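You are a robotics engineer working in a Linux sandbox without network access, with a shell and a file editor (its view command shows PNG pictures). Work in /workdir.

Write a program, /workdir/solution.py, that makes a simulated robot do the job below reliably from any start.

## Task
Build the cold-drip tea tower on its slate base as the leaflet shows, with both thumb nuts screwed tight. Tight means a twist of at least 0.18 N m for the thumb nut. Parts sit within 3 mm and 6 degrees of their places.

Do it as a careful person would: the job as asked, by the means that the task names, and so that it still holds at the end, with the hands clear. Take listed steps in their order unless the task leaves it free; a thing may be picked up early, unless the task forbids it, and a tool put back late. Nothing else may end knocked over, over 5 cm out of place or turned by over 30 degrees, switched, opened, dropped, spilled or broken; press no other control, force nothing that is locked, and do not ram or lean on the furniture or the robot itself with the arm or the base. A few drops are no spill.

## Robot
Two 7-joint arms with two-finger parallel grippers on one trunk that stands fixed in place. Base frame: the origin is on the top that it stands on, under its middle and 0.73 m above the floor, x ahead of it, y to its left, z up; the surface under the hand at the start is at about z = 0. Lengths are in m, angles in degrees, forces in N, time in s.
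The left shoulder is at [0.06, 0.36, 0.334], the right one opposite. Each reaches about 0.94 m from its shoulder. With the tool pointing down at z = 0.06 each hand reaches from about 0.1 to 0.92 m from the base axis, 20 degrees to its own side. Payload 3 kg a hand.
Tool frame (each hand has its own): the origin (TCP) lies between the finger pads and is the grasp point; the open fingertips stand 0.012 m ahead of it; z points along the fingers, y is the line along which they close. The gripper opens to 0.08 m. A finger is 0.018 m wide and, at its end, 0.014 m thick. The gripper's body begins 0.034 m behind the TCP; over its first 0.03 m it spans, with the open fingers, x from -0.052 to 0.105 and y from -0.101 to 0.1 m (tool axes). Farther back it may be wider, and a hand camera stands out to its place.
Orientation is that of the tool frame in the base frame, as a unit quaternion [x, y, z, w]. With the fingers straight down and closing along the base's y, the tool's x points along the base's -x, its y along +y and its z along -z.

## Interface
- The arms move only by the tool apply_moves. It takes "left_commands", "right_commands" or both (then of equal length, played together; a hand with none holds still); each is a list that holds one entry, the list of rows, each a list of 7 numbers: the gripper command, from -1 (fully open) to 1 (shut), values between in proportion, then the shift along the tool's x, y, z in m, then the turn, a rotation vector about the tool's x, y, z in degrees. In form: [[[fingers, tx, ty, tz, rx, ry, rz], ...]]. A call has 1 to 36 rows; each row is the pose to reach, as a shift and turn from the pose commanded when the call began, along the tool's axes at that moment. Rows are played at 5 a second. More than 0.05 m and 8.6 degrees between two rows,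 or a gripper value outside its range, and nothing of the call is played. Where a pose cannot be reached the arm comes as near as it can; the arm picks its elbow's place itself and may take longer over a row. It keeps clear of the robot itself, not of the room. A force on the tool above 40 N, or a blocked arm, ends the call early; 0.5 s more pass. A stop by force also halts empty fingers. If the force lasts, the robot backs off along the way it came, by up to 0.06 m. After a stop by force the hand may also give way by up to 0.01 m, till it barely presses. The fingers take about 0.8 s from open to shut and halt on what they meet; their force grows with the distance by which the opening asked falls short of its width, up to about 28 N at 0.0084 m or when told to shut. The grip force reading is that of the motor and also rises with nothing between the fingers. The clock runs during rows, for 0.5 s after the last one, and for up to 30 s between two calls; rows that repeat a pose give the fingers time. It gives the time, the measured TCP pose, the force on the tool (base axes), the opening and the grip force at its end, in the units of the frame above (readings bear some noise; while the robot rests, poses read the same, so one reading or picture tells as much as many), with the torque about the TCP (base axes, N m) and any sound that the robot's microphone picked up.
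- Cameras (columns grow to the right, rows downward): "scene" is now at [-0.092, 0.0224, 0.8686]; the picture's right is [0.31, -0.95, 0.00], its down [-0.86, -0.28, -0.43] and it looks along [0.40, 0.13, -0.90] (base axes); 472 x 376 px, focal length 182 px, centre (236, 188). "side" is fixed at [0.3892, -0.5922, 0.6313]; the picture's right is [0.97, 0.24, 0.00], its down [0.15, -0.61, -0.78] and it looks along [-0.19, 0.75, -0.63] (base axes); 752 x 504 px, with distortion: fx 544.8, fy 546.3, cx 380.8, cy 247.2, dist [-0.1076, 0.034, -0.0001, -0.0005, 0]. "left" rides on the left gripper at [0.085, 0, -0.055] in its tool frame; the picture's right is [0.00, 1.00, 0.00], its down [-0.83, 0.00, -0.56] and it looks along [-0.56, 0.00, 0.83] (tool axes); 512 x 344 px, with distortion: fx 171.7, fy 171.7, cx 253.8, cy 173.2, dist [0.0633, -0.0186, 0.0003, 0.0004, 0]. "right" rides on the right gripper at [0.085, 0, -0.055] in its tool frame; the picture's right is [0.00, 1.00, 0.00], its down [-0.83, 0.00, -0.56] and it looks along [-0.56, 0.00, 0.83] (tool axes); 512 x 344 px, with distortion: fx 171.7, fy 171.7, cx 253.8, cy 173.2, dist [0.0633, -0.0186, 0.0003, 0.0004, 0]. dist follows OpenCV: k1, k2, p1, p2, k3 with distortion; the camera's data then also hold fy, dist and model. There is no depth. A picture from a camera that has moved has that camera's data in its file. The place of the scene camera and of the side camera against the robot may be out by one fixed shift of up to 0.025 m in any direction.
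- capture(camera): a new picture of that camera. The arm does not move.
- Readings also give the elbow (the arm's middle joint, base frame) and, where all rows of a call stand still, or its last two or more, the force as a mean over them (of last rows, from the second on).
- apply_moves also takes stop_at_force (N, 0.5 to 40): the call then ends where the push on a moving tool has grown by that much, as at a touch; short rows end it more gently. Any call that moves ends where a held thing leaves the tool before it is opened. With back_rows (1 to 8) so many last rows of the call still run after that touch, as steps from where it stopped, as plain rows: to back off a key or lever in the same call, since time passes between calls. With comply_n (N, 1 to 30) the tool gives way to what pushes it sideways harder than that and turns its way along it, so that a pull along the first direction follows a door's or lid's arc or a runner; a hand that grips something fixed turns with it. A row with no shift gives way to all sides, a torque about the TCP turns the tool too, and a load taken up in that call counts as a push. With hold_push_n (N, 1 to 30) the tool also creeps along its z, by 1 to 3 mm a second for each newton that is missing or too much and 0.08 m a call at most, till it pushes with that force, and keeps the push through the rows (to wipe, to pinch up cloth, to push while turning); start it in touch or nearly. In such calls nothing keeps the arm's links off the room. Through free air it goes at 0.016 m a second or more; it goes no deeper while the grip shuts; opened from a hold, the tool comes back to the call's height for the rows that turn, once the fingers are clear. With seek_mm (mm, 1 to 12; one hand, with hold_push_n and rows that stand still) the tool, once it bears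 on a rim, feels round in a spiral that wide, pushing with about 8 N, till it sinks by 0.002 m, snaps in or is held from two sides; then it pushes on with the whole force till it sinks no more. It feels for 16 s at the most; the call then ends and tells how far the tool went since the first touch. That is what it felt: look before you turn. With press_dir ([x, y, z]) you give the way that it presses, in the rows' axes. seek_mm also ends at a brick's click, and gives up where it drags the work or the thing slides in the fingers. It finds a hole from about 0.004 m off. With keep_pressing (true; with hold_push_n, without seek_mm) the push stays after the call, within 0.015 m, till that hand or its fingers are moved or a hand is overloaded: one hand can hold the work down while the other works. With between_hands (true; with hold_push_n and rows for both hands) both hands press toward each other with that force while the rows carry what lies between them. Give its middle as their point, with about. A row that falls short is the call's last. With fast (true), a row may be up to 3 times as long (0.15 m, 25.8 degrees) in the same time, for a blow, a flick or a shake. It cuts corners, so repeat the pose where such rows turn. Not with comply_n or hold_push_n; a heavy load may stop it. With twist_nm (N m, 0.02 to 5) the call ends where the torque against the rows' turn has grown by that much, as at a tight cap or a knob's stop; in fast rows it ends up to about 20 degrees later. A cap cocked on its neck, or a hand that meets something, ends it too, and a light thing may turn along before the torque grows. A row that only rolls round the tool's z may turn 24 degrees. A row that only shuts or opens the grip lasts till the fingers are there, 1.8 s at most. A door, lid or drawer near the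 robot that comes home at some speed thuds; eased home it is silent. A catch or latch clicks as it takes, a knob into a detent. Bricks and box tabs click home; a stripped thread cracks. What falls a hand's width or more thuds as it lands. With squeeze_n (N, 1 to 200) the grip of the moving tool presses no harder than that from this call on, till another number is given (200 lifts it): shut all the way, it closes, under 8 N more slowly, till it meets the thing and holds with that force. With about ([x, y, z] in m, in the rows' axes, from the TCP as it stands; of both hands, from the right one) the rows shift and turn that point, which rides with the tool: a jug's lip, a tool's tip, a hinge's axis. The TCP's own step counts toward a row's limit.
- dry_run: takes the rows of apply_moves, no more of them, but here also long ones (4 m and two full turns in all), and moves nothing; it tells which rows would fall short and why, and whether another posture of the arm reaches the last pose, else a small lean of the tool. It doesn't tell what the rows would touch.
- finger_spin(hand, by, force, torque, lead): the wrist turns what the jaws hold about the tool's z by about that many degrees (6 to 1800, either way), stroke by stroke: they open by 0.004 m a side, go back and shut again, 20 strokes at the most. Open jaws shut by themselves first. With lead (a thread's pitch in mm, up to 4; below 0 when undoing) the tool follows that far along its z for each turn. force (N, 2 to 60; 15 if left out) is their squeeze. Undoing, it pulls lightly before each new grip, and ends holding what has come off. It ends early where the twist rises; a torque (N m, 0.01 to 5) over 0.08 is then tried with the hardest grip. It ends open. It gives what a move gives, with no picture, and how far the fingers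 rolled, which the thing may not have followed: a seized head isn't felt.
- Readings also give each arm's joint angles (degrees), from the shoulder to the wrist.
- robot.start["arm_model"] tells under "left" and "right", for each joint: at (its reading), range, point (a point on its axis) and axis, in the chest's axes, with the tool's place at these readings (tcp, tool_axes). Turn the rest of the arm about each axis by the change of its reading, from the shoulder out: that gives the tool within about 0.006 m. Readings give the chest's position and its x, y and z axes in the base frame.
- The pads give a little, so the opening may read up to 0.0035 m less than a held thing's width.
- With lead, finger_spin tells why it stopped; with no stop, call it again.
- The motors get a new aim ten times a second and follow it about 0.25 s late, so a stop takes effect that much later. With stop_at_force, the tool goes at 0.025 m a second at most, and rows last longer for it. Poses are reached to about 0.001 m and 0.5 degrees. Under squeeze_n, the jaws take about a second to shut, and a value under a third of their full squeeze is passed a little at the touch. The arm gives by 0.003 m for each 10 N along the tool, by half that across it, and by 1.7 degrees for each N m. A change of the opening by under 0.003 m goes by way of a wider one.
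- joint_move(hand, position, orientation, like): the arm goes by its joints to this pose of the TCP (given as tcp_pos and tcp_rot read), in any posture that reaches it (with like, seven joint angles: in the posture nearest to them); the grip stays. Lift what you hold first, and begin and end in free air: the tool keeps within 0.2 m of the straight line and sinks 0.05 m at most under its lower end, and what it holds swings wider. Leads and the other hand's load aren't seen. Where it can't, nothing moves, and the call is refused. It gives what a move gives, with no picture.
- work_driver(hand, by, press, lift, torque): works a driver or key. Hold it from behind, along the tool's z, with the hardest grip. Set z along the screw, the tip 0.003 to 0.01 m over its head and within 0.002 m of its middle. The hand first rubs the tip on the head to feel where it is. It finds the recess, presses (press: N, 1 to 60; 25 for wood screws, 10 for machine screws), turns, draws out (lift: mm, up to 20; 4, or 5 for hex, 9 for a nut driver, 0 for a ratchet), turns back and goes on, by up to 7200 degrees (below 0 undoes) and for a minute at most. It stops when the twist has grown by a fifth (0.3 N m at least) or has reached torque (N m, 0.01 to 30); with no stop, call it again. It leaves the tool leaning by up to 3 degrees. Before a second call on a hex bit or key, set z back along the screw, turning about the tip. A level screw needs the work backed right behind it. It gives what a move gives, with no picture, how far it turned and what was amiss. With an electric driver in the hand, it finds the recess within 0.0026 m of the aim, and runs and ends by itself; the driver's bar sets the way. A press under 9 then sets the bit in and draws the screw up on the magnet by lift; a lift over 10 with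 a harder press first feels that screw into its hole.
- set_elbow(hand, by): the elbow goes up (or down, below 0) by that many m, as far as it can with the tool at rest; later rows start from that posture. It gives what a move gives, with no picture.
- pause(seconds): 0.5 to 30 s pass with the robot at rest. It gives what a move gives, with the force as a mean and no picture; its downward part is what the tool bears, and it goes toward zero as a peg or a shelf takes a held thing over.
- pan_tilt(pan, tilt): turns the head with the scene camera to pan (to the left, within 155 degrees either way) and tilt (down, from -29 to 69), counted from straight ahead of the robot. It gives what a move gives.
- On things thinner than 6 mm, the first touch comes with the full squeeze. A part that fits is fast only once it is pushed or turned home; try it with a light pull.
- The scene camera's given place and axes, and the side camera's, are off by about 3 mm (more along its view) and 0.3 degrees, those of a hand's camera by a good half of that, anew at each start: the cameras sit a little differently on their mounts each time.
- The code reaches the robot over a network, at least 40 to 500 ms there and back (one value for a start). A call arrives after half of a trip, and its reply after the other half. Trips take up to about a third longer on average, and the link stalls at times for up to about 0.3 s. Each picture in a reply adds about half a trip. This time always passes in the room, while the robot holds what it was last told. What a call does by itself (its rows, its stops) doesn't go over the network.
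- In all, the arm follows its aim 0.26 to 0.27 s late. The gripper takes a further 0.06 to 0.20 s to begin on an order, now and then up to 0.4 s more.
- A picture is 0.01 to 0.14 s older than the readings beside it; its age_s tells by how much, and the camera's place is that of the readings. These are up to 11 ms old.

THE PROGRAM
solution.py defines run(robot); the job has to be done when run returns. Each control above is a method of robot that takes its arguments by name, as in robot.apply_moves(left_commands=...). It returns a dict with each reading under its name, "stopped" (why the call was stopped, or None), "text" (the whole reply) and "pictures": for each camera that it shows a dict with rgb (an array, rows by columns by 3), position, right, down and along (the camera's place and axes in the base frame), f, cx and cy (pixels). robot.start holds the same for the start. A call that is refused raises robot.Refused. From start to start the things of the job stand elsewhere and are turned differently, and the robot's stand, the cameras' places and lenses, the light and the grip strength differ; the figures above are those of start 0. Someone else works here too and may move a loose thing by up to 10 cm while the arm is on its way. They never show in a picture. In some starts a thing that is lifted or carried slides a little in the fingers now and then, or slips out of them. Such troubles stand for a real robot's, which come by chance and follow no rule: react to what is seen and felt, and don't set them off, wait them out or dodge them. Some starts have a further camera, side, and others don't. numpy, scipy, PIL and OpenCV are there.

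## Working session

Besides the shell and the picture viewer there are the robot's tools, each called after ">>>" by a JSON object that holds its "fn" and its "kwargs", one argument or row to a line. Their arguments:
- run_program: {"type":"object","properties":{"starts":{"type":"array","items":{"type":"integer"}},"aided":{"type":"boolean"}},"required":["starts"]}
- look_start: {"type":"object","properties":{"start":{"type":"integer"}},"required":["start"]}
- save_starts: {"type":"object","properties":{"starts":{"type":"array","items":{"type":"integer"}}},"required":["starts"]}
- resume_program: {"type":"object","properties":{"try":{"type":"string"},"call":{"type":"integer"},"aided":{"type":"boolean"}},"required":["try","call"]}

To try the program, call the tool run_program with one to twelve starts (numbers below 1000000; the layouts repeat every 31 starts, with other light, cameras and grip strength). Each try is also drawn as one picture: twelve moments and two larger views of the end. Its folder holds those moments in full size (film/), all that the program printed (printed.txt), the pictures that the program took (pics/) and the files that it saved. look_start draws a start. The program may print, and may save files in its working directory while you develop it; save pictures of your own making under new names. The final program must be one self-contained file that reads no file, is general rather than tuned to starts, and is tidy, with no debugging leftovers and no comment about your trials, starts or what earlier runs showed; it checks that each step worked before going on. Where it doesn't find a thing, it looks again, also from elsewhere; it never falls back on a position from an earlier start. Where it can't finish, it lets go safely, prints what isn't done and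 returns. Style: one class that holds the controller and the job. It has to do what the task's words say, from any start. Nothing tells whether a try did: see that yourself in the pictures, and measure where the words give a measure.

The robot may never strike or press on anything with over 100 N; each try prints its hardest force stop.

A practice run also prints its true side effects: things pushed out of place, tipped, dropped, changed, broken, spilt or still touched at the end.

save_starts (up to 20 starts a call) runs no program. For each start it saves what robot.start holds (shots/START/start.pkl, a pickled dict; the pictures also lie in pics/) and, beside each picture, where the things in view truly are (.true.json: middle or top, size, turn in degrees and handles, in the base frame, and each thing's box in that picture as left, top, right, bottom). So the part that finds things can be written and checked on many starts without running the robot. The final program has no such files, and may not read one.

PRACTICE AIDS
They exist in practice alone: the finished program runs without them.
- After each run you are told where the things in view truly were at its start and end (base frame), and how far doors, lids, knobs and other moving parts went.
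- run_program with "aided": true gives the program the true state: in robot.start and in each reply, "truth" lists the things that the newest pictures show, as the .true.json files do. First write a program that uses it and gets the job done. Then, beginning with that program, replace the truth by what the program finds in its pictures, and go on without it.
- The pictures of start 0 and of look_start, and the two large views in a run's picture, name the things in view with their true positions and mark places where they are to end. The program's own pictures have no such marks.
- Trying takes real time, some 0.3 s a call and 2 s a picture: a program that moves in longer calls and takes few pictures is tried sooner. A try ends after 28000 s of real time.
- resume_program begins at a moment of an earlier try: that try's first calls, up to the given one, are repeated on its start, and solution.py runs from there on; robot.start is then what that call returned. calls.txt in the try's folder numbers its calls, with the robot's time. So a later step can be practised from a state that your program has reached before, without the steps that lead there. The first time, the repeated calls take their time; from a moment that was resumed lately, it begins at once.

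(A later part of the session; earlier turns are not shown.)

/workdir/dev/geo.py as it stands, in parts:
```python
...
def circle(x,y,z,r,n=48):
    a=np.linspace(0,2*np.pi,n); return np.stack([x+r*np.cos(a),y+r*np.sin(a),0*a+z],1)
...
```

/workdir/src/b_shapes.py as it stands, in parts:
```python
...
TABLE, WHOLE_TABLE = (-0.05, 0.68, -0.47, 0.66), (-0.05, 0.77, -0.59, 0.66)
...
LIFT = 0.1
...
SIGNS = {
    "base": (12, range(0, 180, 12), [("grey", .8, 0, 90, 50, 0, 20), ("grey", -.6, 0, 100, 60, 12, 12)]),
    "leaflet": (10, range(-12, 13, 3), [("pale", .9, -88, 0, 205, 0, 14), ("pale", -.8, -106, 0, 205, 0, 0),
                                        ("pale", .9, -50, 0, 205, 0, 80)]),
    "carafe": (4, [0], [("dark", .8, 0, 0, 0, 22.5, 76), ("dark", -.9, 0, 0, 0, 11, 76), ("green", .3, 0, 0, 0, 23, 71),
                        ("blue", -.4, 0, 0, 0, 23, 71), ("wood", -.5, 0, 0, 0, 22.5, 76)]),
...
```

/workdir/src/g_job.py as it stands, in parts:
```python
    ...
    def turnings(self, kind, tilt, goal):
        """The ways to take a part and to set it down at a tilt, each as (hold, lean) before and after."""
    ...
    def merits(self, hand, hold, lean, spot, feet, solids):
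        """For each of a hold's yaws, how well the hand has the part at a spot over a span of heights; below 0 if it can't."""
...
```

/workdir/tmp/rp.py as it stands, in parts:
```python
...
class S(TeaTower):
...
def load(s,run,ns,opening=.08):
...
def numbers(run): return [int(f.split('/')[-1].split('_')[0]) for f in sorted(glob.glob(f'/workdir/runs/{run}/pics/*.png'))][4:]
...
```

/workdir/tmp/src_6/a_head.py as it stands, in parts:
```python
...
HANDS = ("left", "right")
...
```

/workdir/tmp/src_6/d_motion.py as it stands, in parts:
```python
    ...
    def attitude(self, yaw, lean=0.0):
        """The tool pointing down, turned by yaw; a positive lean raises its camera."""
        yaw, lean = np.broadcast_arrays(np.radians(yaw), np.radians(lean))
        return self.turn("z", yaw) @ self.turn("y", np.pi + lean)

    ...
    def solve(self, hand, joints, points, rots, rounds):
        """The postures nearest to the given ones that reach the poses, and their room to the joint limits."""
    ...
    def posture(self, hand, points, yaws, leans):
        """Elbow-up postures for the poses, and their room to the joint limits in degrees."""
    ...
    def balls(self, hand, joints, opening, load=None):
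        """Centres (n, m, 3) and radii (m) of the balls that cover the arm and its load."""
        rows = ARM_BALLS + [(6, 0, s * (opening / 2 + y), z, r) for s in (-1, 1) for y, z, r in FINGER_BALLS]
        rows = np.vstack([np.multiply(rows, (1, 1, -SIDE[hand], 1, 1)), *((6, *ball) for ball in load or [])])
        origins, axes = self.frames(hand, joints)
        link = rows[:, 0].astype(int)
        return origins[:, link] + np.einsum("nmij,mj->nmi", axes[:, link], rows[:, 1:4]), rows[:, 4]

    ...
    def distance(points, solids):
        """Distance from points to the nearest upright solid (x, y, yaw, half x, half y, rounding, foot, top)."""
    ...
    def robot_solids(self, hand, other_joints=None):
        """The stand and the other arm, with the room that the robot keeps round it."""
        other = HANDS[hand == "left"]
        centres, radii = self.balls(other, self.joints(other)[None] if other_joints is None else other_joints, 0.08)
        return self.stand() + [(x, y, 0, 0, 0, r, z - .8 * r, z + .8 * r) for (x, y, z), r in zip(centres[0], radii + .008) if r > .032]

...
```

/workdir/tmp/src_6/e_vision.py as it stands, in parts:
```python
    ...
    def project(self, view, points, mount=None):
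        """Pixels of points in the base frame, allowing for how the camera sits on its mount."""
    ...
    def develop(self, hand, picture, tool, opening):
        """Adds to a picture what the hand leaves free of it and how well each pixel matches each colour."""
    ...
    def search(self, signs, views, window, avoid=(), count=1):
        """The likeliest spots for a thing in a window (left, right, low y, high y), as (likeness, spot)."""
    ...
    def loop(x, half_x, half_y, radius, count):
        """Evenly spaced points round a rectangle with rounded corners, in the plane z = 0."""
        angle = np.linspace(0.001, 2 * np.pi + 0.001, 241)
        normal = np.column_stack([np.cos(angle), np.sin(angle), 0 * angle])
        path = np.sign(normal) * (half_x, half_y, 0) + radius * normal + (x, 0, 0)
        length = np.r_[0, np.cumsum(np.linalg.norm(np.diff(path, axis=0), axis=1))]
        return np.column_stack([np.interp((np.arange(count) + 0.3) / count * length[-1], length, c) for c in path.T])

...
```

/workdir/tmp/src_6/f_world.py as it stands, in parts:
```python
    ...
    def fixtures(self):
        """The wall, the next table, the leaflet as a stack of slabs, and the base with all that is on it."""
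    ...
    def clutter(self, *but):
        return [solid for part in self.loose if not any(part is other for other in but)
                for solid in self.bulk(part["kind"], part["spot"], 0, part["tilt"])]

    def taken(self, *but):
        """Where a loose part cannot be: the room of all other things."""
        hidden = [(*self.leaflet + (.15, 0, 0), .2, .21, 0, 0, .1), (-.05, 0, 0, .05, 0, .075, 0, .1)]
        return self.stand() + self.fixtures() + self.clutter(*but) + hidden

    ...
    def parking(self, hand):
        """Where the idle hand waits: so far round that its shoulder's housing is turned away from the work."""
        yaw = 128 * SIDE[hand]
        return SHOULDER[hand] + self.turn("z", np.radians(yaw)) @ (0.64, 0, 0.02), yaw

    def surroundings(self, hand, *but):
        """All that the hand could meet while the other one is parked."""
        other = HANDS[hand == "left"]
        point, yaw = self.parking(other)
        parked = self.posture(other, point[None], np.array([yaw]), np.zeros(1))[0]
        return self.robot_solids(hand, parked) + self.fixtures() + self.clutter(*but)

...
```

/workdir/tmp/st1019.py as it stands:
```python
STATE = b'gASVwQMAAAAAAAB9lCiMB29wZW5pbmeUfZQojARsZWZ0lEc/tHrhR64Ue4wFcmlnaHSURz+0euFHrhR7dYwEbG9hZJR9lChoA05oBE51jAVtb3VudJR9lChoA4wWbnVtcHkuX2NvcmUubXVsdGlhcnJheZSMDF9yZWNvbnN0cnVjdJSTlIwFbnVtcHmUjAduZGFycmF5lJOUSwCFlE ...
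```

```bash
cd /workdir && cat tmp/rp.py tmp/st1019.py | cut -c1-260; cat tmp/t4.py; cat dev/m_one.py dev/m_globe.py dev/ed.py; cat tmp/kin.py tmp/fall5.py; ls runs | tail -30
```

```text
import sys,glob,json,pickle,numpy as np,cv2
from scipy.spatial.transform import Rotation
np.set_printoptions(suppress=True,precision=3,linewidth=200)
G={}; exec(''.join(open(f).read() for f in sorted(glob.glob('/workdir/src/[a-z]_*.py'))),G); globals().update({k:v for k,v in G.items() if k[0]!='_'})
class R: start=pickle.load(open(sorted(glob.glob('/workdir/shots/*/start.pkl'))[0],'rb'))
class S(TeaTower):
    quiet=()
    def note(s,*a):
        if a[0] not in s.quiet: print('  ',*[np.round(x,3) if isinstance(x,(float,np.ndarray,np.floating)) else x for x in a])
def load(s,run,ns,opening=.08):
    out=[]
    for n in ns:
        f=glob.glob(f'/workdir/runs/{run}/pics/{n:03d}_*.png')[0]; j=json.load(open(f[:-4]+'.json')); hand=f.split('_')[-1][:-4]
        j['rgb']=cv2.imread(f)[...,::-1]; A=np.array([j['right'],j['down'],j['along']]).T
        L=np.array([[0,1,0],[-.829,0,-.559],[-.559,0,.829]]).T; rot=Rotation.from_matrix(A@L.T).as_matrix()
        j['position']=np.array(j['position'])
        out.append(s.develop(hand,j,(j['position']-rot@CAMERA[0],rot),opening))
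    return out
def state(run,first,nbuilt):
    s=S(R); s.quiet=('stock',); s.take_stock(load(s,run,first)); s.quiet=()
    s.built=[st if st[0]!='thumb nut' else (*st[:3],NUT_TIGHT) for st in STEPS[:nbuilt]]
    for st in s.built: s.forget([p for p in s.loose if p['kind']==st[0]][0])
    return s
def numbers(run): return [int(f.split('/')[-1].split('_')[0]) for f in sorted(glob.glob(f'/workdir/runs/{run}/pics/*.png'))][4:]
def call_of(run,pic):
    caps=[int(l.split()[0]) for l in open(f'/workdir/runs/{run}/calls.txt') if 'capture' in l]
    return caps[numbers(run).index(pic)]
def save(s,name):
    import base64
    K=('opening','load','mount','leaflet','base','loose','built','held','barred','decoys','upset')
    open(f'/workdir/tmp/{name}.py','w').write(f"STATE = {base64.b64encode(pickle.dumps({k:getattr(s,k) for k in K}))!r}\n")
def cal(s,run):
    n=numbers(run); b,s.built=s.built,[]
    for ns in (n[6:9],n[9:12]):
        v=load(s,run,ns); s.find_base(v); pl,_=s.fit(SHAPES['base'],s.standing(s.base),v,FLAT+STEADY,calibrate=True); s.base=s.spot_of(pl)
    s.built=b
STATE = b'gASVwQMAAAAAAAB9lCiMB29wZW5pbmeUfZQojARsZWZ0lEc/tHrhR64Ue4wFcmlnaHSURz+0euFHrhR7dYwEbG9hZJR9lChoA05oBE51jAVtb3VudJR9lChoA4wWbnVtcHkuX2NvcmUubXVsdGlhcnJheZSMDF9yZWNvbnN0cnVjdJSTlIwFbnVtcHmUjAduZGFycmF5lJOUSwCFlEMBYpSHlFKUKEsBSwaFlGgMjAVkdHlwZZSTlIwCZj
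from rp import *
import base64
s=S(R); exec(open('st1022.py').read()); s.__dict__.update(pickle.loads(base64.b64decode(STATE)))
print(s.base)
for q in (np.radians([[72,40,9,129,-33,-17,2]]), s.posture('right',np.array([[.0568,.2274,.0299]]),np.array([110.]),np.array([-30.]))[0], s.posture('right',np.array([[.0613,.2279,.0209]]),np.array([110.]),np.array([-30.]))[0]):
    c,r=s.balls('right',q,.046); d=s.distance(c,s.fixtures())[0]-r; o,a=s.frames('right',q)
    print(np.degrees(q),o[0,6])
    for i in np.argsort(d)[:4]: print(ARM_BALLS[i],c[0,i],d[i])
class Main(Dev):
    def call(s, c, **a):
        r = super().call(c, **a)
        if r.get('stopped'): s.say('TEXT', r['stopped'])
        return r
    def main(s):
        s.add(STEPS[len(s.built)])
class Main(Dev):
    def main(s):
        t = np.array([.479, .13, .02])
        s.close_views(t, .154); s.close_views(t, .12)
        for h in HANDS: s.view_from(h, t + s.turn('z', np.radians(s.bearing(h, t))) @ (-.14, 0, .12), s.bearing(h, t), 0, t)
def sub(p,a,b):
    p='/workdir/'+p; s=open(p).read(); assert s.count(a)==1,(p,a,s.count(a)); open(p,'w').write(s.replace(a,b))
def method(p,name,text):
    """replace the method of that name (with its decorator) by text"""
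    import re
    p='/workdir/'+p; s=open(p).read(); m=re.search(r'(    @staticmethod\n)?    def '+name+r'\(',s); assert m,name
    n=re.search(r'\n\n(?=    (def |@|# ---)|\n*def |\n*\Z)',s[m.end():]); e=m.end()+n.start() if n else len(s)-1
    t=text.strip('\n')
    open(p,'w').write(s[:m.start()]+t+s[e:] if t else s[:m.start()]+s[e+2:])
import sys; sys.path[:0]=['dev','tmp']
from vis import *
from fake import Fake
from plan import setup
from scipy.spatial.transform import Rotation
class F(Fake):
    def apply_moves(s,**a):
        r=super().apply_moves(**a); r['stopped']=None; return r
    def joint_move(s,hand,position,like,orientation):
        R=Rotation.from_quat(orientation).as_matrix(); q,room=s.k.solve(hand,np.radians(like)[None],np.array([position]),R[None],10)
        if room[0]<-80: raise s.Refused()
        if np.linalg.norm(np.subtract(position,s.st[hand+'_tcp_pos']))>.01: print('  JOINT ESCAPE',end='')
        s.st.update({hand+'_tcp_pos':position,hand+'_tcp_rot':orientation,hand+'_joint angles':np.degrees(q[0]).tolist()}); return s.st
class K(M.TeaTower):
    def check_grip(s,h): pass
    def note(s,w,*a):
        if w=='leg' and a[-1]: print(f' nw{a[0][2]*1000:.0f}',end='')
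def carry(T,part,plan,to):
    h=plan['hand']; k=part['kind']; T.use(h); T.opening[h]=T.gape(plan['hold']); T.go_over(plan,part['spot'],plan['pick_yaw'],M.LIFT)
    T.settle(h,*T.tool_at(plan,part['spot'],plan['pick_yaw'],0)); T.grip(h,M.PARTS[k][3])
    o,ax=T.within(T.pose(h),T.standing(part['spot'])); r,H=M.PARTS[k][:2]
    T.load[h]=[(*(o+ax@(x*r,y*r,z)),.3*r) for z in np.linspace(.3*r,H-.3*r,3) for x,y in((.7,0),(-.7,0),(0,.7),(0,-.7))]
    T.rise(h,M.LIFT); to(); T.load[h]=None
def job(n,mod=None):
    T0=setup(n); T=K(F(n,M.TeaTower)); T.base,T.leaflet,T.loose=T0.base,T0.leaflet,T0.loose
    if mod: mod(T)
    t0=time.time(); print(n,end=' ')
    for h in M.HANDS: T.rise(h,max(.34-T.pose(h)[0][2],0))
    for step in M.STEPS:
        ps=[p for p in T.loose if p['kind']==step[0]]
        if not ps: T.built.append(step); continue
        part=min(ps,key=lambda p:np.linalg.norm(p['spot'][:2]-T.seat(step[1])[:2])); print(' '+step[0].split()[-1][:4]+':',end='')
        for _ in range(5):
          try:
            p=T.plan(part,step); it=part
            if p is None: it,p=T.make_room(part); print('room',end='')
            print(f"{p['hand'][0]}{p['lean'] or ''}",end='')
            if p['relay']:
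                r=p['relay']; carry(T,it,p,lambda:T.go_over(r,r['spot'],r['yaw'],M.LIFT)); it['spot']=r['spot']; print('>',end='')
            else: carry(T,part,p,lambda:T.go_over(p,T.seat(step[1]),p['put_yaw'],T.approach(step))); break
          except RuntimeError as e: print(' ERR',e,end=' '); T.load={h:None for h in M.HANDS}
        T.forget(part); T.built.append(step)
    for h in M.HANDS: T.park(h)
    print(f' {time.time()-t0:.0f}s',flush=True)
if __name__=='__main__':
    for n in map(int,sys.argv[1:]): job(n)
import sys; sys.path[:0]=['dev','tmp']
from vis import *
from plan import setup
def case(rng,kinds):
    n=int(rng.integers(31)); T=setup(n); k=int(rng.choice([i for i,s in enumerate(M.STEPS) if s[0] in kinds]))
    for step in M.STEPS[:k+1]:
        ps=[p for p in T.loose if p['kind']==step[0]]
        if not ps: return None
        part=min(ps,key=lambda p:np.linalg.norm(p['spot'][:2]-T.seat(step[1])[:2]))
        if step is not M.STEPS[k]: T.forget(part); T.built.append(step)
    kind=part['kind']; tilts=[t for t in M.RESTS[kind] if t!=62]; tilt=int(rng.choice(tilts))
    for _ in range(50):
        p=part['spot']+rng.uniform(0,1)**2*(T.seat(step[1])-part['spot'])+rng.normal(0,.05,3)
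        if T.distance(np.array([*p[:2],.01]),T.taken(part))>M.PARTS[kind][:2].max()*.6+.005 and 0<p[0]<.7 and abs(p[1])<.58: break
    else: return None
    part.update(spot=np.array([*p[:2],rng.uniform(0,360)]),tilt=tilt)
    return n,T,part,step
def solve(T,part,step):
    out=''
    for _ in range(7):
        try:
            p=T.plan(part,step); it=part
            if p is None: it,p=T.make_room(part); out+='room'
        except RuntimeError as e: return False,out
        out+=f"{p['hand'][0]}{p['lean']}"
        if not p['relay']: return True,out
        r=p['relay']; it.update(spot=r['spot'],tilt=0 if r['tilt']==62 else r['tilt']); out+=f">{r['tilt']} "
    return False,out
if __name__=='__main__':
    rng=np.random.default_rng(int(sys.argv[1])); ok=0; N=int(sys.argv[2]); i=0
    while i<N:
        c=case(rng,sys.argv[3:])
        if not c: continue
        i+=1; n,T,part,step=c; d=f"{i} {n} {part['kind']} {part['tilt']} {part['spot']}"; t0=time.time()
        best=T.takings(part,part['tilt'])[0][0]; good,out=solve(T,part,step); ok+=good
        if not good or len(out)>24: print(d,'OK' if good else 'FAIL',out,'take %.2f'%best,'%.0fs'%(time.time()-t0),flush=True)
    print(sys.argv[3:],ok,'of',N)
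041_start114
042_start117
043_start93
044_start93
045_start1000
045_start1001
045_start1002
045_start1003
045_start1004
045_start1005
045_start1006
045_start1007
045_start1008
045_start1009
045_start1010
045_start1011
046_start1012
046_start1013
046_start1014
046_start1015
046_start1016
046_start1017
046_start1018
046_start1019
046_start1020
046_start1021
046_start1022
046_start1023
047_start1019
048_start1022
```

```bash
cd /workdir && W=220 dev/lg.sh 048_start1022 0 40 2>/dev/null | head -70; cat dev/lg.sh; cat dev/m_right2.py dev/m_drop4.py
```

```text
   0  362.5 MARK ===== ('thumb nut',-0.07,0.139,0.131)
   0  362.5 PLAN right lean -30 yaws 110.0 None relay [array([ 0.44,-0.36, 0.  ]),0,-30,np.float64(130.0)] at [60.3,230.7] 0
   1  371.0     r 21r  p [59.9,226.8,121.2] [110.1,-29.9] F [0.6,0.4,0.3] w 0.0457 0.1 q [53,28,28,134,-37,-5,3]  
   1  371.0 LEG [0.0613 0.2279 0.1209] 110.0 -30 19 None
   2  371.0 SEEN thumb nut 0.012 0.967 0.8696
   2  371.0 FIND thumb nut True moved [-2.8,-1.5] err [0.5,0.2] z [0.0,0.021] tilt 0
   3  373.5     r 5r  p [57.3,226.2,51.1] [110.3,-29.9] F [-0.6,-0.8,0.2] w 0.0457 0.1 q [69,37,12,130,-35,-15,3]  
   4  373.5 SEEN thumb nut 0.012 0.9007 0.5797
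   4  373.5 FIND thumb nut True moved [0.2,-0.4] err [0.7,-0.3] z [0.0,0.021] tilt 0
   5  375.0     r 1r  p [57.6,226.0,51.0] [110.1,-29.9] F [0.5,-0.6,-0.3] w 0.0457 0.1 q [69,37,12,130,-34,-15,3]  
   6  377.7     r 10r {saf: 3} p [56.8,227.4,29.9] [110.3,-30.0] F [-0.3,0.7,0.0] w 0.0457 0.1 q [72,40,9,129,-33,-17,2] stopped in row 10 (right hand): the arm was blocked (hand on something outside); the commanded  {'t
   6  377.7 TEXT stopped in row 10 (right hand): the arm was blocked (hand on something outside); the commanded pose is now the measured one
   6  377.7 EXC Traceback (most recent call last):
#!/bin/bash
# lg.sh run from to : compact log
sed -E "s/ T \[[^]]*\]//; s/'stop_at_force'/saf/; s/, the force on the tool changed.*/ TOUCH/; s/\{'(left|right) hand out of reach, approached as far as the arm can'/{OOR/; s/, /,/g" /workdir/runs/$1/log.txt | awk -v a=${2:-0} -v b=${3:-99999} '($1+0>=a && $1+0<=b && $1 ~ /^[0-9]+$/) || ($1 !~ /^[0-9]+$/ && b==99999)' | grep -v -E " PIC | MISS " | cut -c1-${W:-190}
class Main(Dev):
    def main(s):
        s.loose=[]; s.upset=set(M_UPSET); s.take_bearings()
        for kind in M_UPSET:
            for _ in range(7):
                try:
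                    s.mark(kind)
                    if s.missing(kind): s.take_bearings()
                    part=[p for p in s.loose if p['kind']==kind][0]
                    if part['unsure']: s.examine(part)
                    if not part['tilt']: break
                    plan=s.plan_relay(part,HANDS)[1]
                    if plan is None: part,plan=s.make_room(part)
                    s.note('plan',None,part,plan)
                    if s.pick(part,plan): s.set_down(plan['relay'])
                except RuntimeError as e:
                    s.say('SETBACK',e); s.take_bearings()
        s.withdraw()
M_UPSET=['drip valve','leaf chamber','lid']
class Main(Dev):
    def drop(s, part, rng):
        kind = part['kind']
        for _ in range(2):
            best = None
            for h in HANDS:
                S = s.surroundings(h, part)
                for lean in (-25, -15, 0):
                    hold = s.holds(kind, lean)[0]
                    m, y = s.stance(h, hold, lean, part['spot'], (0, LIFT), S)
                    if best is None or m > best[0] + .25: best = (m, dict(hand=h, lean=lean, hold=hold, pick_yaw=y, put_yaw=0, relay=None))
            if best[0] < .3: raise RuntimeError('no room')
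            plan = best[1]; h = plan['hand']
            if s.pick(part, plan): break
        S = s.surroundings(h, part)
        spots = np.stack(np.meshgrid(np.arange(.2, .47, .02), np.arange(-.27, .45, .02), 0.0), -1).reshape(-1, 3)
        space = s.distance(spots + .01 * UP, S); lean = 88.0; z = float(rng.choice([.07, .09])); go = None
        for i in np.argsort(-space)[:60]:
            m, y = s.stance(h, (np.zeros(3), ALL_ROUND, .06), lean, spots[i], (z, .22), S)
            if m > .5: go = spots[i], y; break
        if go is None: raise RuntimeError('no spot')
        s.travel(h, go[0] + .22 * UP, go[1], lean); s.slide(h, go[0] + z * UP); s.release(h); s.grip(h, .08); s.say('DROP', kind, lean - plan['lean'], z, s.state.get('heard')); s.rise(h, .25 - z)
        s.view_from(h, go[0] + (-.03, 0, .35), s.bearing(h, go[0]), 20, go[0]); t = s.true(kind, go[0])
        if t is None: return True
        s.say('LANDED', t['name'], t['centre'], t['tilt']); part['spot'] = np.array(t['centre']) * (1, 1, 0)
        return t['tilt'] > 3
    def right(s, kind):
        for _ in range(7):
            try:
                if s.missing(kind): s.take_bearings()
                if s.missing(kind): return
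                part = [p for p in s.loose if p['kind'] == kind][-1]
                if part['unsure']: s.examine(part)
                if not part['tilt']: return
                plan = s.plan_relay(part, HANDS)[1]
                if plan is None: part, plan = s.make_room(part)
                s.note('plan', None, part, plan)
                if s.pick(part, plan): s.set_down(plan['relay'])
            except RuntimeError as e:
                s.say('SETBACK', e); s.take_bearings()
    def main(s):
        s.take_bearings()
        rng = np.random.default_rng(int(abs(s.base[0]) * 1e4))
        for kind in ('thumb nut', 'thumb nut'):
            for rep in range(4):
                part = [p for p in s.loose if p['kind'] == kind]
                if not part: break
                try: fell = s.drop(part[0], rng)
                except RuntimeError as e:
                    s.say('SKIP', kind, e); s.take_bearings(); continue
                if fell:
                    s.forget(part[0]); s.upset.add(kind); s.right(kind); break
```

```bash
cd /workdir/tmp && cat > t5.py <<'E'
from rp import *
sh=pickle.load(open('/workdir/runs/047_start1019/shots.pkl','rb'))
import base64
s=S(R); exec(open('st1019.py').read()); s.__dict__.update(pickle.loads(base64.b64decode(STATE)))
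ims=[]
for d in sh:
    d=dict(d); d['rgb']=cv2.imdecode(d['rgb'],1); h=d['cam']; v=s.develop(h,d,d[h+'_pose'],d[h+'_w'])
    t=[t for t in d['truth'] if 'globe' in t['name'] and 'lid' not in t['name']][0]; print(t, d['position'])
    c=np.array(t['centre']); px=s.project(v,c[None])[0]; x,y=px.astype(int); 
    im=cv2.resize(d['rgb'][max(y-70,0):y+70,x-70:x+70],None,fx=5,fy=5,interpolation=cv2.INTER_CUBIC); im2=im.copy()
    for r,z in ((18,74),(18,64),(36,37),(25.7,0),(25.7,10)):
        p=s.project(v,s.loop(0,0,0,r/1000,40)+(*c[:2],z/1000))
        for q in p: cv2.circle(im2,tuple(((q-(x-70,max(y-70,0))+.5)*5).astype(int)),1,(255,0,0),-1)
    ims.append(np.hstack([im,im2]))
cv2.imwrite('a.png',np.vstack(ims)[...,::-1])
E
python3 t5.py
```

```text
{'name': 'water globe', 'centre': [0.479, 0.13, 0.037], 'size': [0.072, 0.072, 0.074], 'yaw': 112.0, 'tilt': 180, 'foot_top_z': [0.0, 0.074]} [0.469 0.183 0.174]
{'name': 'water globe', 'centre': [0.479, 0.13, 0.037], 'size': [0.072, 0.072, 0.074], 'yaw': 112.0, 'tilt': 180, 'foot_top_z': [0.0, 0.074]} [0.429 0.112 0.174]
```

View /workdir/tmp/a.png

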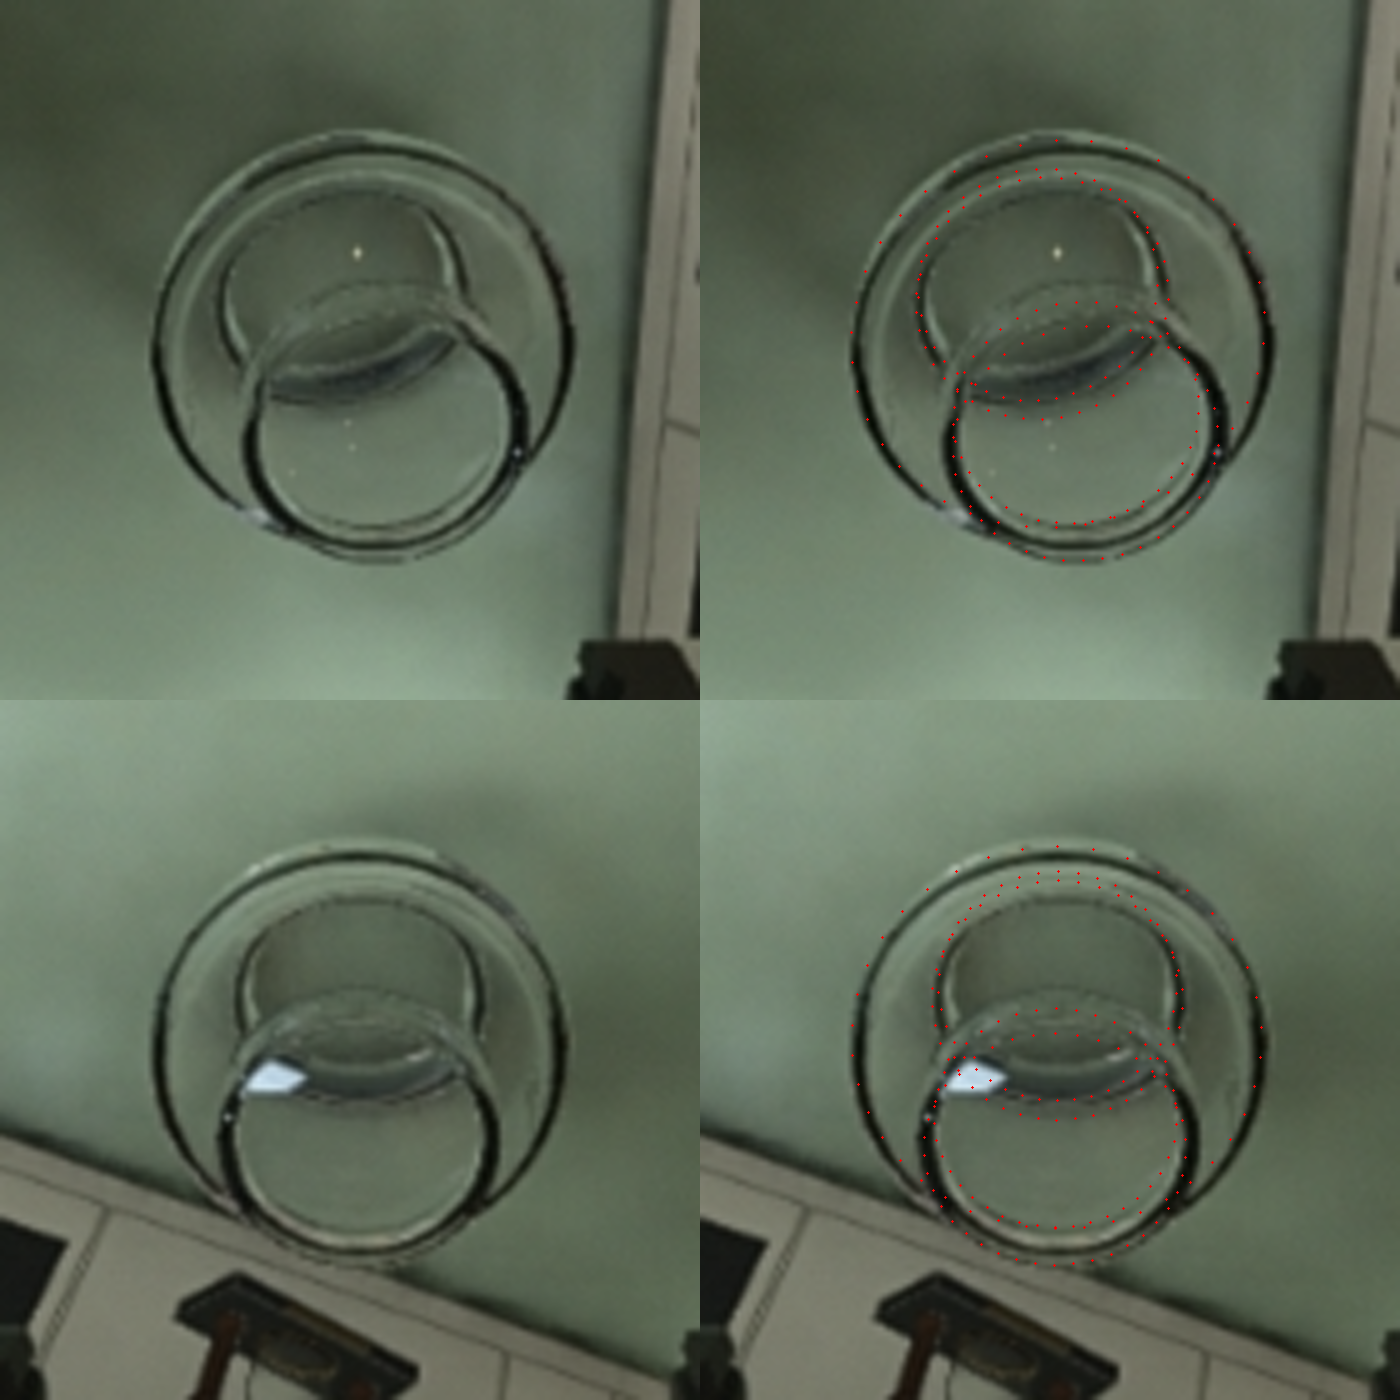

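```bash
cd /workdir/tmp && cat > t6.py <<'E'
from rp import *
import base64
s=S(R); exec(open('st1019.py').read()); s.__dict__.update(pickle.loads(base64.b64decode(STATE)))
print([(p['kind'],p['spot']) for p in s.loose], numbers('046_start1019')[-70:])
vs=load(s,'046_start1019',[552,555,559,562,572,575])
ims=[]
for v in vs:
    x,y=s.project(v,np.array([[.479,.13,.037]]))[0].astype(int)
    big=cv2.copyMakeBorder(v['rgb'],300,300,300,300,0); dk=cv2.copyMakeBorder(v['colours']['dark'],300,300,300,300,0)
    a=big[y+270:y+330,x+270:x+330]; b=dk[y+270:y+330,x+270:x+330][...,None]*np.ones(3)*255
    ims.append(cv2.resize(np.vstack([a,b]).astype(np.uint8),None,fx=4,fy=4,interpolation=cv2.INTER_CUBIC))
top=np.hstack(ims)
cv2.imwrite('a.png',np.vstack([top,cv2.resize(np.hstack([vs[4]['rgb'],vs[5]['rgb']]).astype(np.uint8),(1440,484))])[...,::-1])
E
python3 t6.py
```

```text
[('lid', array([ 0.357, -0.193,  0.   ]))] [489, 494, 498, 501, 510, 512, 517, 523, 526, 531, 534, 536, 541, 552, 555, 559, 562, 572, 575, 579, 583, 592, 595, 598, 601, 611, 614, 618, 626, 629, 632, 635, 646, 649, 658, 661, 664, 667, 678, 681, 690, 693, 696, 699, 710, 713, 722, 725, 728, 731, 742, 745, 754, 757, 760, 763, 773, 777, 786, 789, 792, 795, 805, 808, 818, 821, 824, 827, 837, 840]
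```

View /workdir/tmp/a.png

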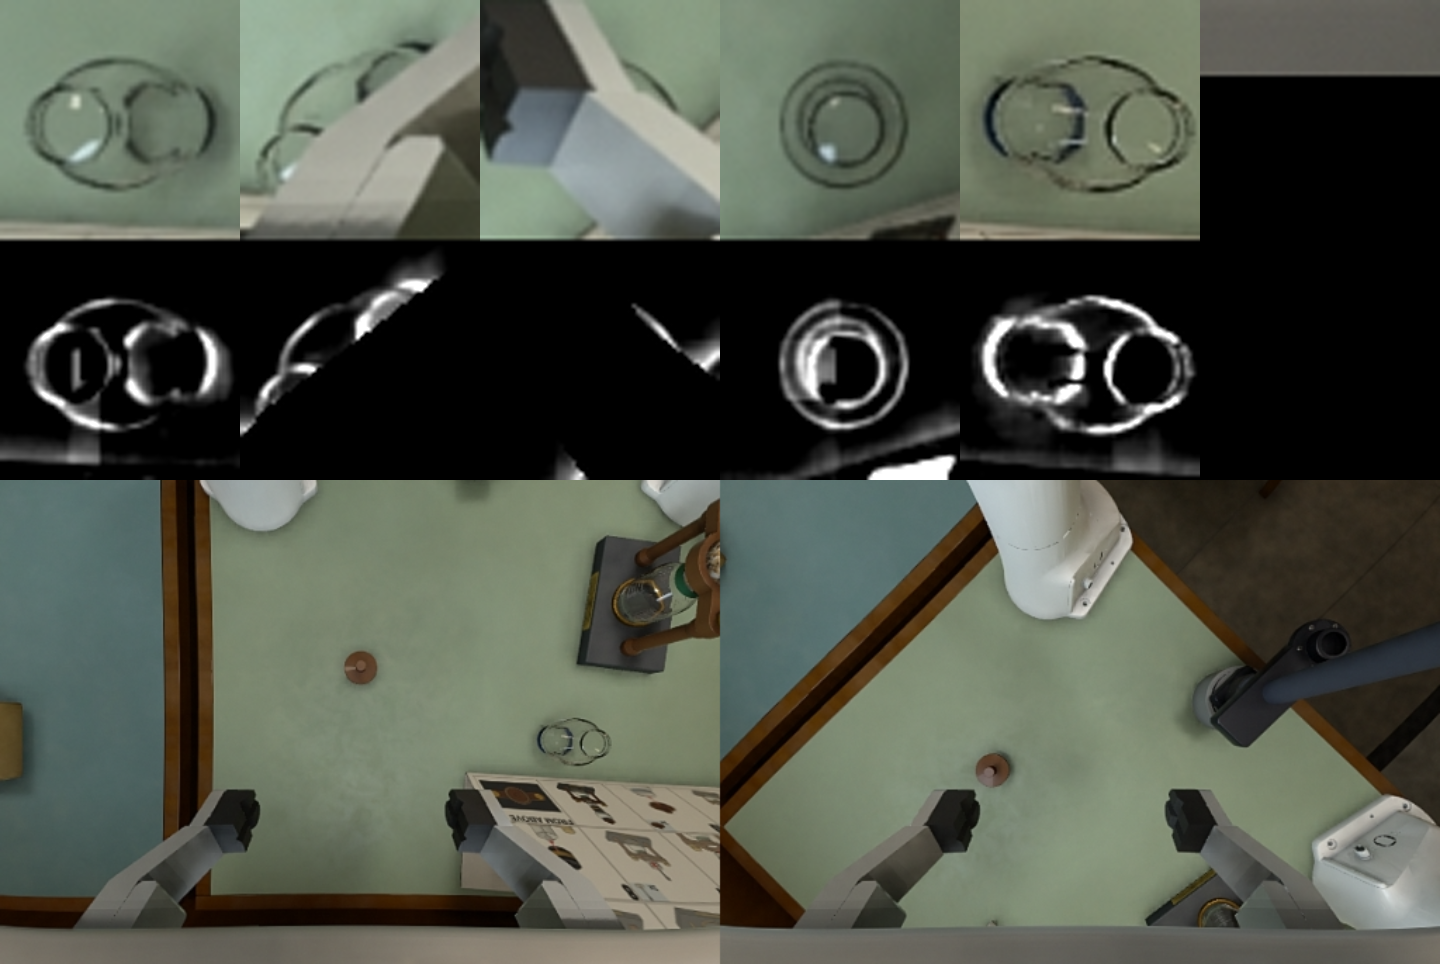

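```bash
cd /workdir && cp -r src tmp/src_7 && cd tmp && cat > t7.py <<'E'
from rp import *
import base64,os
s=S(R); exec(open('st1019.py').read()); s.__dict__.update(pickle.loads(base64.b64decode(STATE)))
sg={'old58':SIGNS['water globe',58],
 'new58':(5, range(0, 360, 15), [("blue", .6, 26, 0, 0, 25.5, 52, 58), ("blue", -.6, -5, 0, 0, 12, 33), ("table", .6, 0, 0, 0, 55, 30), ("blue", -.25, 26,0,0,48,52)]),
 '180':(4,[0],[("dark", .6, 0,0,0, 19.5, 68), ("dark", .7, 0,0,0, 24, 5), ("dark", -.9, 0,0,0, 9, 68), ("table", .7, 0,0,0, 9, 68),("dark",-.9,0,0,0,48,37)]),
 'up':SIGNS['water globe']}
vs=load(s,'046_start1019',[552,555,559,562,572,575])
for k,g in sg.items(): print(k,[(round(a,2),b) for a,b in s.search(g,vs,WHOLE_TABLE,s.taken(),3)])
# earlier runs with fallen glass
for f in sorted(glob.glob('/workdir/runs/*/shots.pkl')):
    try: sh=pickle.load(open(f,'rb'))
    except Exception as e: continue
    got={}
    for i,d in enumerate(sh):
        if not isinstance(d,dict): continue
        for t in d.get('truth') or []:
            if t['tilt']>3 and t['foot_top_z'][0]<.003: got.setdefault((t['name'],t['tilt']),[]).append(i)
    if got: print(f.split('/')[-2],{k:len(v) for k,v in got.items() if 'leaflet' not in k[0]})
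E
OMP_NUM_THREADS=1 python3 t7.py 2>&1 | grep -v "{}" | cut -c1-330
```

```text
old58 [(np.float64(0.65), array([  0.2  ,  -0.464, 257.852])), (np.float64(0.64), array([  0.47 ,  -0.464, 260.396])), (np.float64(0.64), array([  0.405,  -0.464, 258.057]))]
new58 [(np.float64(0.41), array([  0.073,  -0.041, 162.323])), (np.float64(0.4), array([  0.083,   0.015, 170.922])), (np.float64(0.4), array([  0.083,  -0.014, 188.189]))]
180 [(np.float64(0.67), array([0.48 , 0.131, 0.   ])), (np.float64(0.33), array([0.03 , 0.465, 0.   ])), (np.float64(0.33), array([-0.009,  0.467,  0.   ]))]
up [(np.float64(0.42), array([ 0.099, -0.478,  0.   ])), (np.float64(0.39), array([ 0.675, -0.592,  0.   ])), (np.float64(0.39), array([ 0.594, -0.486,  0.   ]))]
014_start4 {('thumb nut', 180): 9}
021_start2 {('thumb nut', 90): 44, ('thumb nut', 91): 1}
024_start4 {('thumb nut', 180): 78, ('pillar', 90): 62, ('filter', 101): 37, ('water globe', 58): 33, ('carafe', 90): 25}
024_start8 {('water globe', 58): 35, ('pillar', 90): 27, ('carafe', 90): 19, ('filter', 101): 15}
027_start4 {('carafe', 90): 10, ('pillar', 90): 64, ('filter', 101): 158, ('thumb nut', 180): 138, ('thumb nut', 90): 8}
028_start8 {('carafe', 90): 153, ('pillar', 90): 153, ('filter', 101): 77, ('water globe', 58): 153}
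029_start8 {('carafe', 90): 16, ('pillar', 90): 18, ('filter', 101): 18, ('water globe', 58): 10}
030_start58 {('pillar', 90): 8}
030_start59 {('carafe', 90): 10}
033_start1 {('leaf chamber', 90): 24, ('globe lid', 142): 10}
033_start12 {('drip valve', 180): 42, ('leaf chamber', 90): 28, ('globe lid', 180): 11}
033_start14 {('drip valve', 47): 29, ('leaf chamber', 76): 15}
033_start2 {('drip valve', 90): 28, ('leaf chamber', 76): 14}
033_start5 {('drip valve', 180): 42, ('leaf chamber', 90): 24, ('globe lid', 142): 11}
033_start9 {('drip valve', 180): 15}
035_start1 {('drip valve', 90): 161, ('leaf chamber', 90): 109, ('globe lid', 142): 51}
035_start12 {('leaf chamber', 90): 81, ('globe lid', 142): 27}
035_start14 {('drip valve', 90): 125, ('leaf chamber', 90): 71, ('globe lid', 142): 15}
035_start2 {('drip valve', 90): 105, ('leaf chamber', 180): 47, ('globe lid', 142): 15}
035_start5 {('leaf chamber', 90): 71, ('globe lid', 142): 15}
035_start9 {('drip valve', 90): 8, ('drip valve', 180): 69, ('leaf chamber', 90): 18, ('globe lid', 180): 10, ('globe lid', 179): 1, ('globe lid', 142): 4}
036_start72 {('leaf chamber', 180): 16, ('leaf chamber', 90): 4}
038_start5 {('thumb nut', 90): 22}
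038_start75 {('thumb nut', 90): 11}
038_start89 {('thumb nut', 90): 22}
040_start100 {('pillar', 90): 106, ('pillar', 180): 29, ('pillar', 179): 3}
040_start106 {('thumb nut', 180): 13, ('thumb nut', 90): 4}
040_start115 {('drip valve', 90): 14}
040_start117 {('thumb nut', 90): 20}
041_start114 {('slate base', 4): 1}
047_start1019 {('water globe', 180): 2}
```

```bash
cd /workdir/tmp && cat > t8.py <<'E'
from rp import *
import base64,os,re
s=S(R); exec(open('st1022.py').read()); s.__dict__.update(pickle.loads(base64.b64decode(STATE)))
def gap(h,q,sol):
    c,r=s.balls(h,q,0); return (s.distance(c[:,4:14],sol)-r[4:14]).min()
rot=s.attitude(110.,-30.)
for q in ([53,28,28,134,-37,-5,3],[69,37,12,130,-35,-15,3]):
    q=np.radians([q]); print(gap('right',q,s.fixtures()),[ (z,round(gap('right',s.solve('right',q,np.array([[.0575,.226,z]]),rot[None],6)[0],s.fixtures()),4)) for z in (.051,.021)])
for z in (.121,.051,.021):
    q=s.posture('right',np.array([[.0613,.2279,z]]),np.array([110.]),np.array([-30.]))[0]; print(np.degrees(q),gap('right',q,s.fixtures()))
for f in sorted(glob.glob('/workdir/runs/0[34][0-9]_*/marks.pkl')):
    if int(f.split('/')[-2][:3])<36: continue
    marks=pickle.load(open(f,'rb')); worst=(9,)
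    for l in open(f[:-9]+'log.txt'):
        w=l.split()
        if len(w)<3 or not w[0].isdigit(): continue
        if w[2]=='MARK' and int(w[0]) in marks: s.__dict__.update(pickle.loads(marks[int(w[0])])); sol=s.fixtures()+s.clutter(); what=l.split('MARK')[1].strip()
        m=re.search(r' q (\[[^]]*\])',l)
        if m and s.base is not None:
            q=eval(m[1]); g=gap('left' if w[2]=='l' else 'right',np.radians([q]),sol); worst=min(worst,(round(float(g),4),w[0],q,what))
    if worst[0]<.012: print(f.split('/')[-2],int(f.split('/')[-2].split('start')[1])%31,worst)
E
OMP_NUM_THREADS=1 python3 t8.py 2>&1 | cut -c1-200
```

```text
0.0629176298272753 [(0.051, np.float64(-0.0002)), (0.021, np.float64(-0.0196))]
0.002554214267922378 [(0.051, np.float64(0.0037)), (0.021, np.float64(-0.0152))]
[[ 59.579  26.663  33.682 133.964  32.379  -5.651 -56.267]] 0.11166845573535891
[[ 59.878  38.849  31.251 131.588  20.071 -14.049 -50.068]] 0.06353739342650708
[[ 60.827  43.856  29.545 129.66   16.691 -16.791 -48.8  ]] 0.04742274818014424
036_start72 10 (0.01, '641', [11, 30, -1, 128, -30, 62, -16], "===== ('leaf chamber', 0, 0.124, 0.104)")
036_start92 30 (0.0011, '295', [70, 39, 12, 130, -32, -16, 0], "===== ('thumb nut', -0.07, 0.139, 0.131)")
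040_start123 30 (-0.0087, '435', [71, 40, 10, 129, -33, -17, 2], "===== ('thumb nut', -0.07, 0.139, 0.131)")
048_start1022 30 (-0.0098, '6', [72, 40, 9, 129, -33, -17, 2], "===== ('thumb nut', -0.07, 0.139, 0.131)")
```

```bash
cd /workdir/tmp && cat > t9.py <<'E'
from rp import *
import base64,os,re
s=S(R); exec(open('st1022.py').read()); s.__dict__.update(pickle.loads(base64.b64decode(STATE)))
print(s.base,[(p['kind'],p['spot'][:2]) for p in s.loose])
part=[p for p in s.loose if p['kind']=='thumb nut' and p['spot'][0]<.1][0]
for h in HANDS:
    sol=s.surroundings(h,part)
    for (hold,lean),_ in s.turnings('thumb nut',0,0):
        m=s.merits(h,hold,lean,part['spot'],(0,LIFT),sol); i=np.argsort(-m)[:5]
        print(h,lean,[(int(hold[1][j]),round(float(m[j]),2)) for j in i if m[j]>-.3])
for q in ([53,28,28,134,-37,-5,3],[59.6,26.7,33.7,134,32.4,-5.7,-56.3],[69,37,12,130,-35,-15,3],[59.9,38.8,31.3,131.6,20,-14,-50]):
    c,r=s.balls('right',np.radians([q]),0); d=s.distance(c,s.robot_solids('right',s.posture('left',s.parking('left')[0][None],np.array([128.]),np.zeros(1))[0]))[0]-r; print(q,d[:14])
E
OMP_NUM_THREADS=1 python3 t9.py 2>&1 | cut -c1-400; cd ..; W=170 dev/lg.sh 040_start123 425 445
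```

```text
[0.241 0.077 6.13 ] [('drip valve', array([ 0.359, -0.257])), ('leaf chamber', array([0.229, 0.474])), ('water globe', array([ 0.46 , -0.167])), ('lid', array([ 0.462, -0.058])), ('filter', array([0.482, 0.147])), ('thumb nut', array([0.06 , 0.231])), ('thumb nut', array([ 0.343, -0.064]))]
left 0 []
left 15 []
left -15 []
left 25 []
left -25 []
left -30 []
left 35 []
left -35 []
left 45 [(260, -0.17), (280, -0.17), (270, -0.19), (290, -0.23), (250, -0.23)]
left 50 [(280, 0.25), (260, 0.16), (270, 0.07), (240, 0.01), (230, -0.12)]
left 55 [(230, 0.24), (220, -0.17)]
left 60 [(230, -0.12)]
right 0 []
right 15 []
right -15 []
right 25 []
right -25 [(110, 0.18), (120, 0.04), (130, -0.05)]
right -30 [(110, 0.37), (120, -0.09), (130, -0.23)]
right 35 []
right -35 [(140, -0.19)]
right 45 [(320, 0.17)]
right 50 []
right 55 []
right 60 []
[53, 28, 28, 134, -37, -5, 3] [-0.032 -0.032  0.07   0.162  0.249  0.178  0.178  0.15   0.087  0.045  0.019  0.094  0.085  0.064]
[59.6, 26.7, 33.7, 134, 32.4, -5.7, -56.3] [-0.032 -0.032  0.072  0.163  0.229  0.158  0.124  0.089  0.044  0.016  0.021  0.023  0.082  0.06 ]
[69, 37, 12, 130, -35, -15, 3] [-0.032 -0.032  0.061  0.151  0.217  0.126  0.143  0.11   0.064  0.028  0.008  0.037  0.087  0.076]
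[59.9, 38.8, 31.3, 131.6, 20, -14, -50] [-0.032 -0.032  0.059  0.149  0.227  0.146  0.134  0.086  0.036  0.014  0.009  0.017  0.086  0.075]
 425  763.7     r 4r {saf: 10} p [238.9,108.0,129.5] [6.7,-0.1] F [0.5,0.0,-0.2] w 0.014 36.1 q [69,12,0,138,0,30,63]  
 426  765.5     r 6r {saf: 4} p [238.7,109.2,123.9] [6.7,-0.2] F [0.1,-0.4,0.4] w 0.014 36.1 q [69,13,0,137,0,30,63] stopped in row 5 (right hand): the force on the tool 
 426  765.5 LOWERED -0.0001 [0. 0. 0.]
 427  766.7     r 1r  p [238.6,108.0,123.6] [6.7,-0.2] F [0.7,0.5,-0.2] w 0.0282 0.1 q [69,13,0,138,0,30,63]  
 428  768.2     r 4r  p [239.4,110.8,183.4] [6.7,-0.2] F [0.9,0.0,0.1] w 0.0282 0.0 q [68,6,1,136,0,38,63]  
 429  768.2 PLACED yoke [0.0,0.0] [0.11,0.124] tilt 0 yaw -174.0 6.0
 429  768.2 SHOWS yoke 0.7515 [0.7653 1.1883 0.3701]
 429  768.2 MARK ===== ('thumb nut',-0.07,0.139,0.131)
 429  768.2 PLAN right lean -30 yaws 110.0 None relay [array([ 0.44,-0.36, 0.  ]),0,-30,np.float64(130.0)] at [57.4,231.2] 0
 430  776.5     r 21r  p [59.0,229.1,121.6] [109.8,-30.0] F [-0.8,-0.7,0.2] w 0.046 0.0 q [54,28,28,133,-37,-5,4]  
 430  776.5 LEG [0.0585 0.2284 0.1209] 110.0 -30 19 None
 431  776.5 SEEN thumb nut 0.012 0.9282 0.8696
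 431  776.5 FIND thumb nut True moved [-0.2,-2.1] err [0.3,0.1] z [0.0,0.021] tilt 0
 432  778.8     r 5r  p [58.0,227.1,52.5] [109.7,-30.1] F [-0.6,0.6,-0.1] w 0.046 0.0 q [69,37,13,130,-34,-15,3]  
 433  778.8 SEEN thumb nut 0.012 0.9409 0.5797
 433  778.8 FIND thumb nut True moved [0.2,0.2] err [0.5,0.4] z [0.0,0.021] tilt 0
 434  780.2     r 1r  p [58.2,226.9,52.5] [109.6,-30.0] F [-0.3,-0.4,0.1] w 0.046 0.0 q [69,37,13,130,-34,-15,3]  
 435  782.6     r 10r {saf: 3} p [58.3,225.7,31.1] [109.6,-30.0] F [-0.9,-0.3,0.3] w 0.046 0.0 q [71,40,10,129,-33,-17,2] stopped in row 9 (right hand): the arm was block
 435  782.6 SETBACK the thumb nut was in the fingers' way
 435  782.6 MARK recover
 436  785.0     r 8r  p [58.1,224.6,151.1] [109.6,-30.0] F [0.5,0.9,-0.3] w 0.046 0.1 q [45,25,37,135,-35,-2,2]  {'stops so far': 1}
 437  794.8     r 36r  p [669.0,-432.5,258.1] [4.1,-16.7] F [-0.3,0.0,0.0] w 0.046 0.1 q [-37,11,30,123,-3,31,-10]  {'stops so far': 1}
 438  802.8     r 36r  p [-223.9,-930.7,346.5] [-115.0,-2.1] F [0.4,0.0,0.5] w 0.046 0.1 q [-95,15,-24,99,7,66,-6]  {'stops so far': 1}
 439  805.0     r 7r  p [-334.3,-866.0,353.8] [-128.2,0.1] F [0.1,-0.7,0.2] w 0.046 0.1 q [-104,18,-28,94,8,70,-5]  {'stops so far': 1}
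 439  805.0 LEG [-0.334  -0.8643  0.354 ] -128.0 0.0 77 None
 440  806.6     r joint_move  p [-334.2,-864.4,354.2] [-128.0,-0.0] F [-0.1,0.3,0.1] w 0.046 0.1 q [-124,15,-4,95,1,70,0]  {'stops so far': 1}
 441  814.6     l 36r  p [501.4,538.5,331.6] [15.2,29.6] F [-0.2,-0.4,0.9] w 0.08 0.1 q [-63,9,45,108,-7,96,-1]  {'stops so far': 1}
 442  816.9     l 8r  p [509.1,417.9,330.0] [-0.0,33.8] F [0.9,0.4,-0.7] w 0.08 0.0 q [-57,9,54,110,-8,99,0]  {'stops so far': 1}
 442  816.9 LEG [0.5097 0.42   0.3269] 0 34 42 None
 443  819.4     l joint_move  p [509.9,419.6,326.6] [0.0,34.2] F [-0.1,-0.2,-0.3] w 0.08 0.2 q [-7,6,1,110,-4,98,-5]  {'stops so far': 1}
 445  822.8     l 11r  p [289.2,447.9,326.1] [0.0,34.2] F [0.0,-0.3,-0.1] w 0.08 0.1 q [-11,-32,-3,149,-9,97,-11]  {'stops so far': 1}
 445  822.8 LEG [0.2897 0.45   0.3269] 0 34 9 None
```

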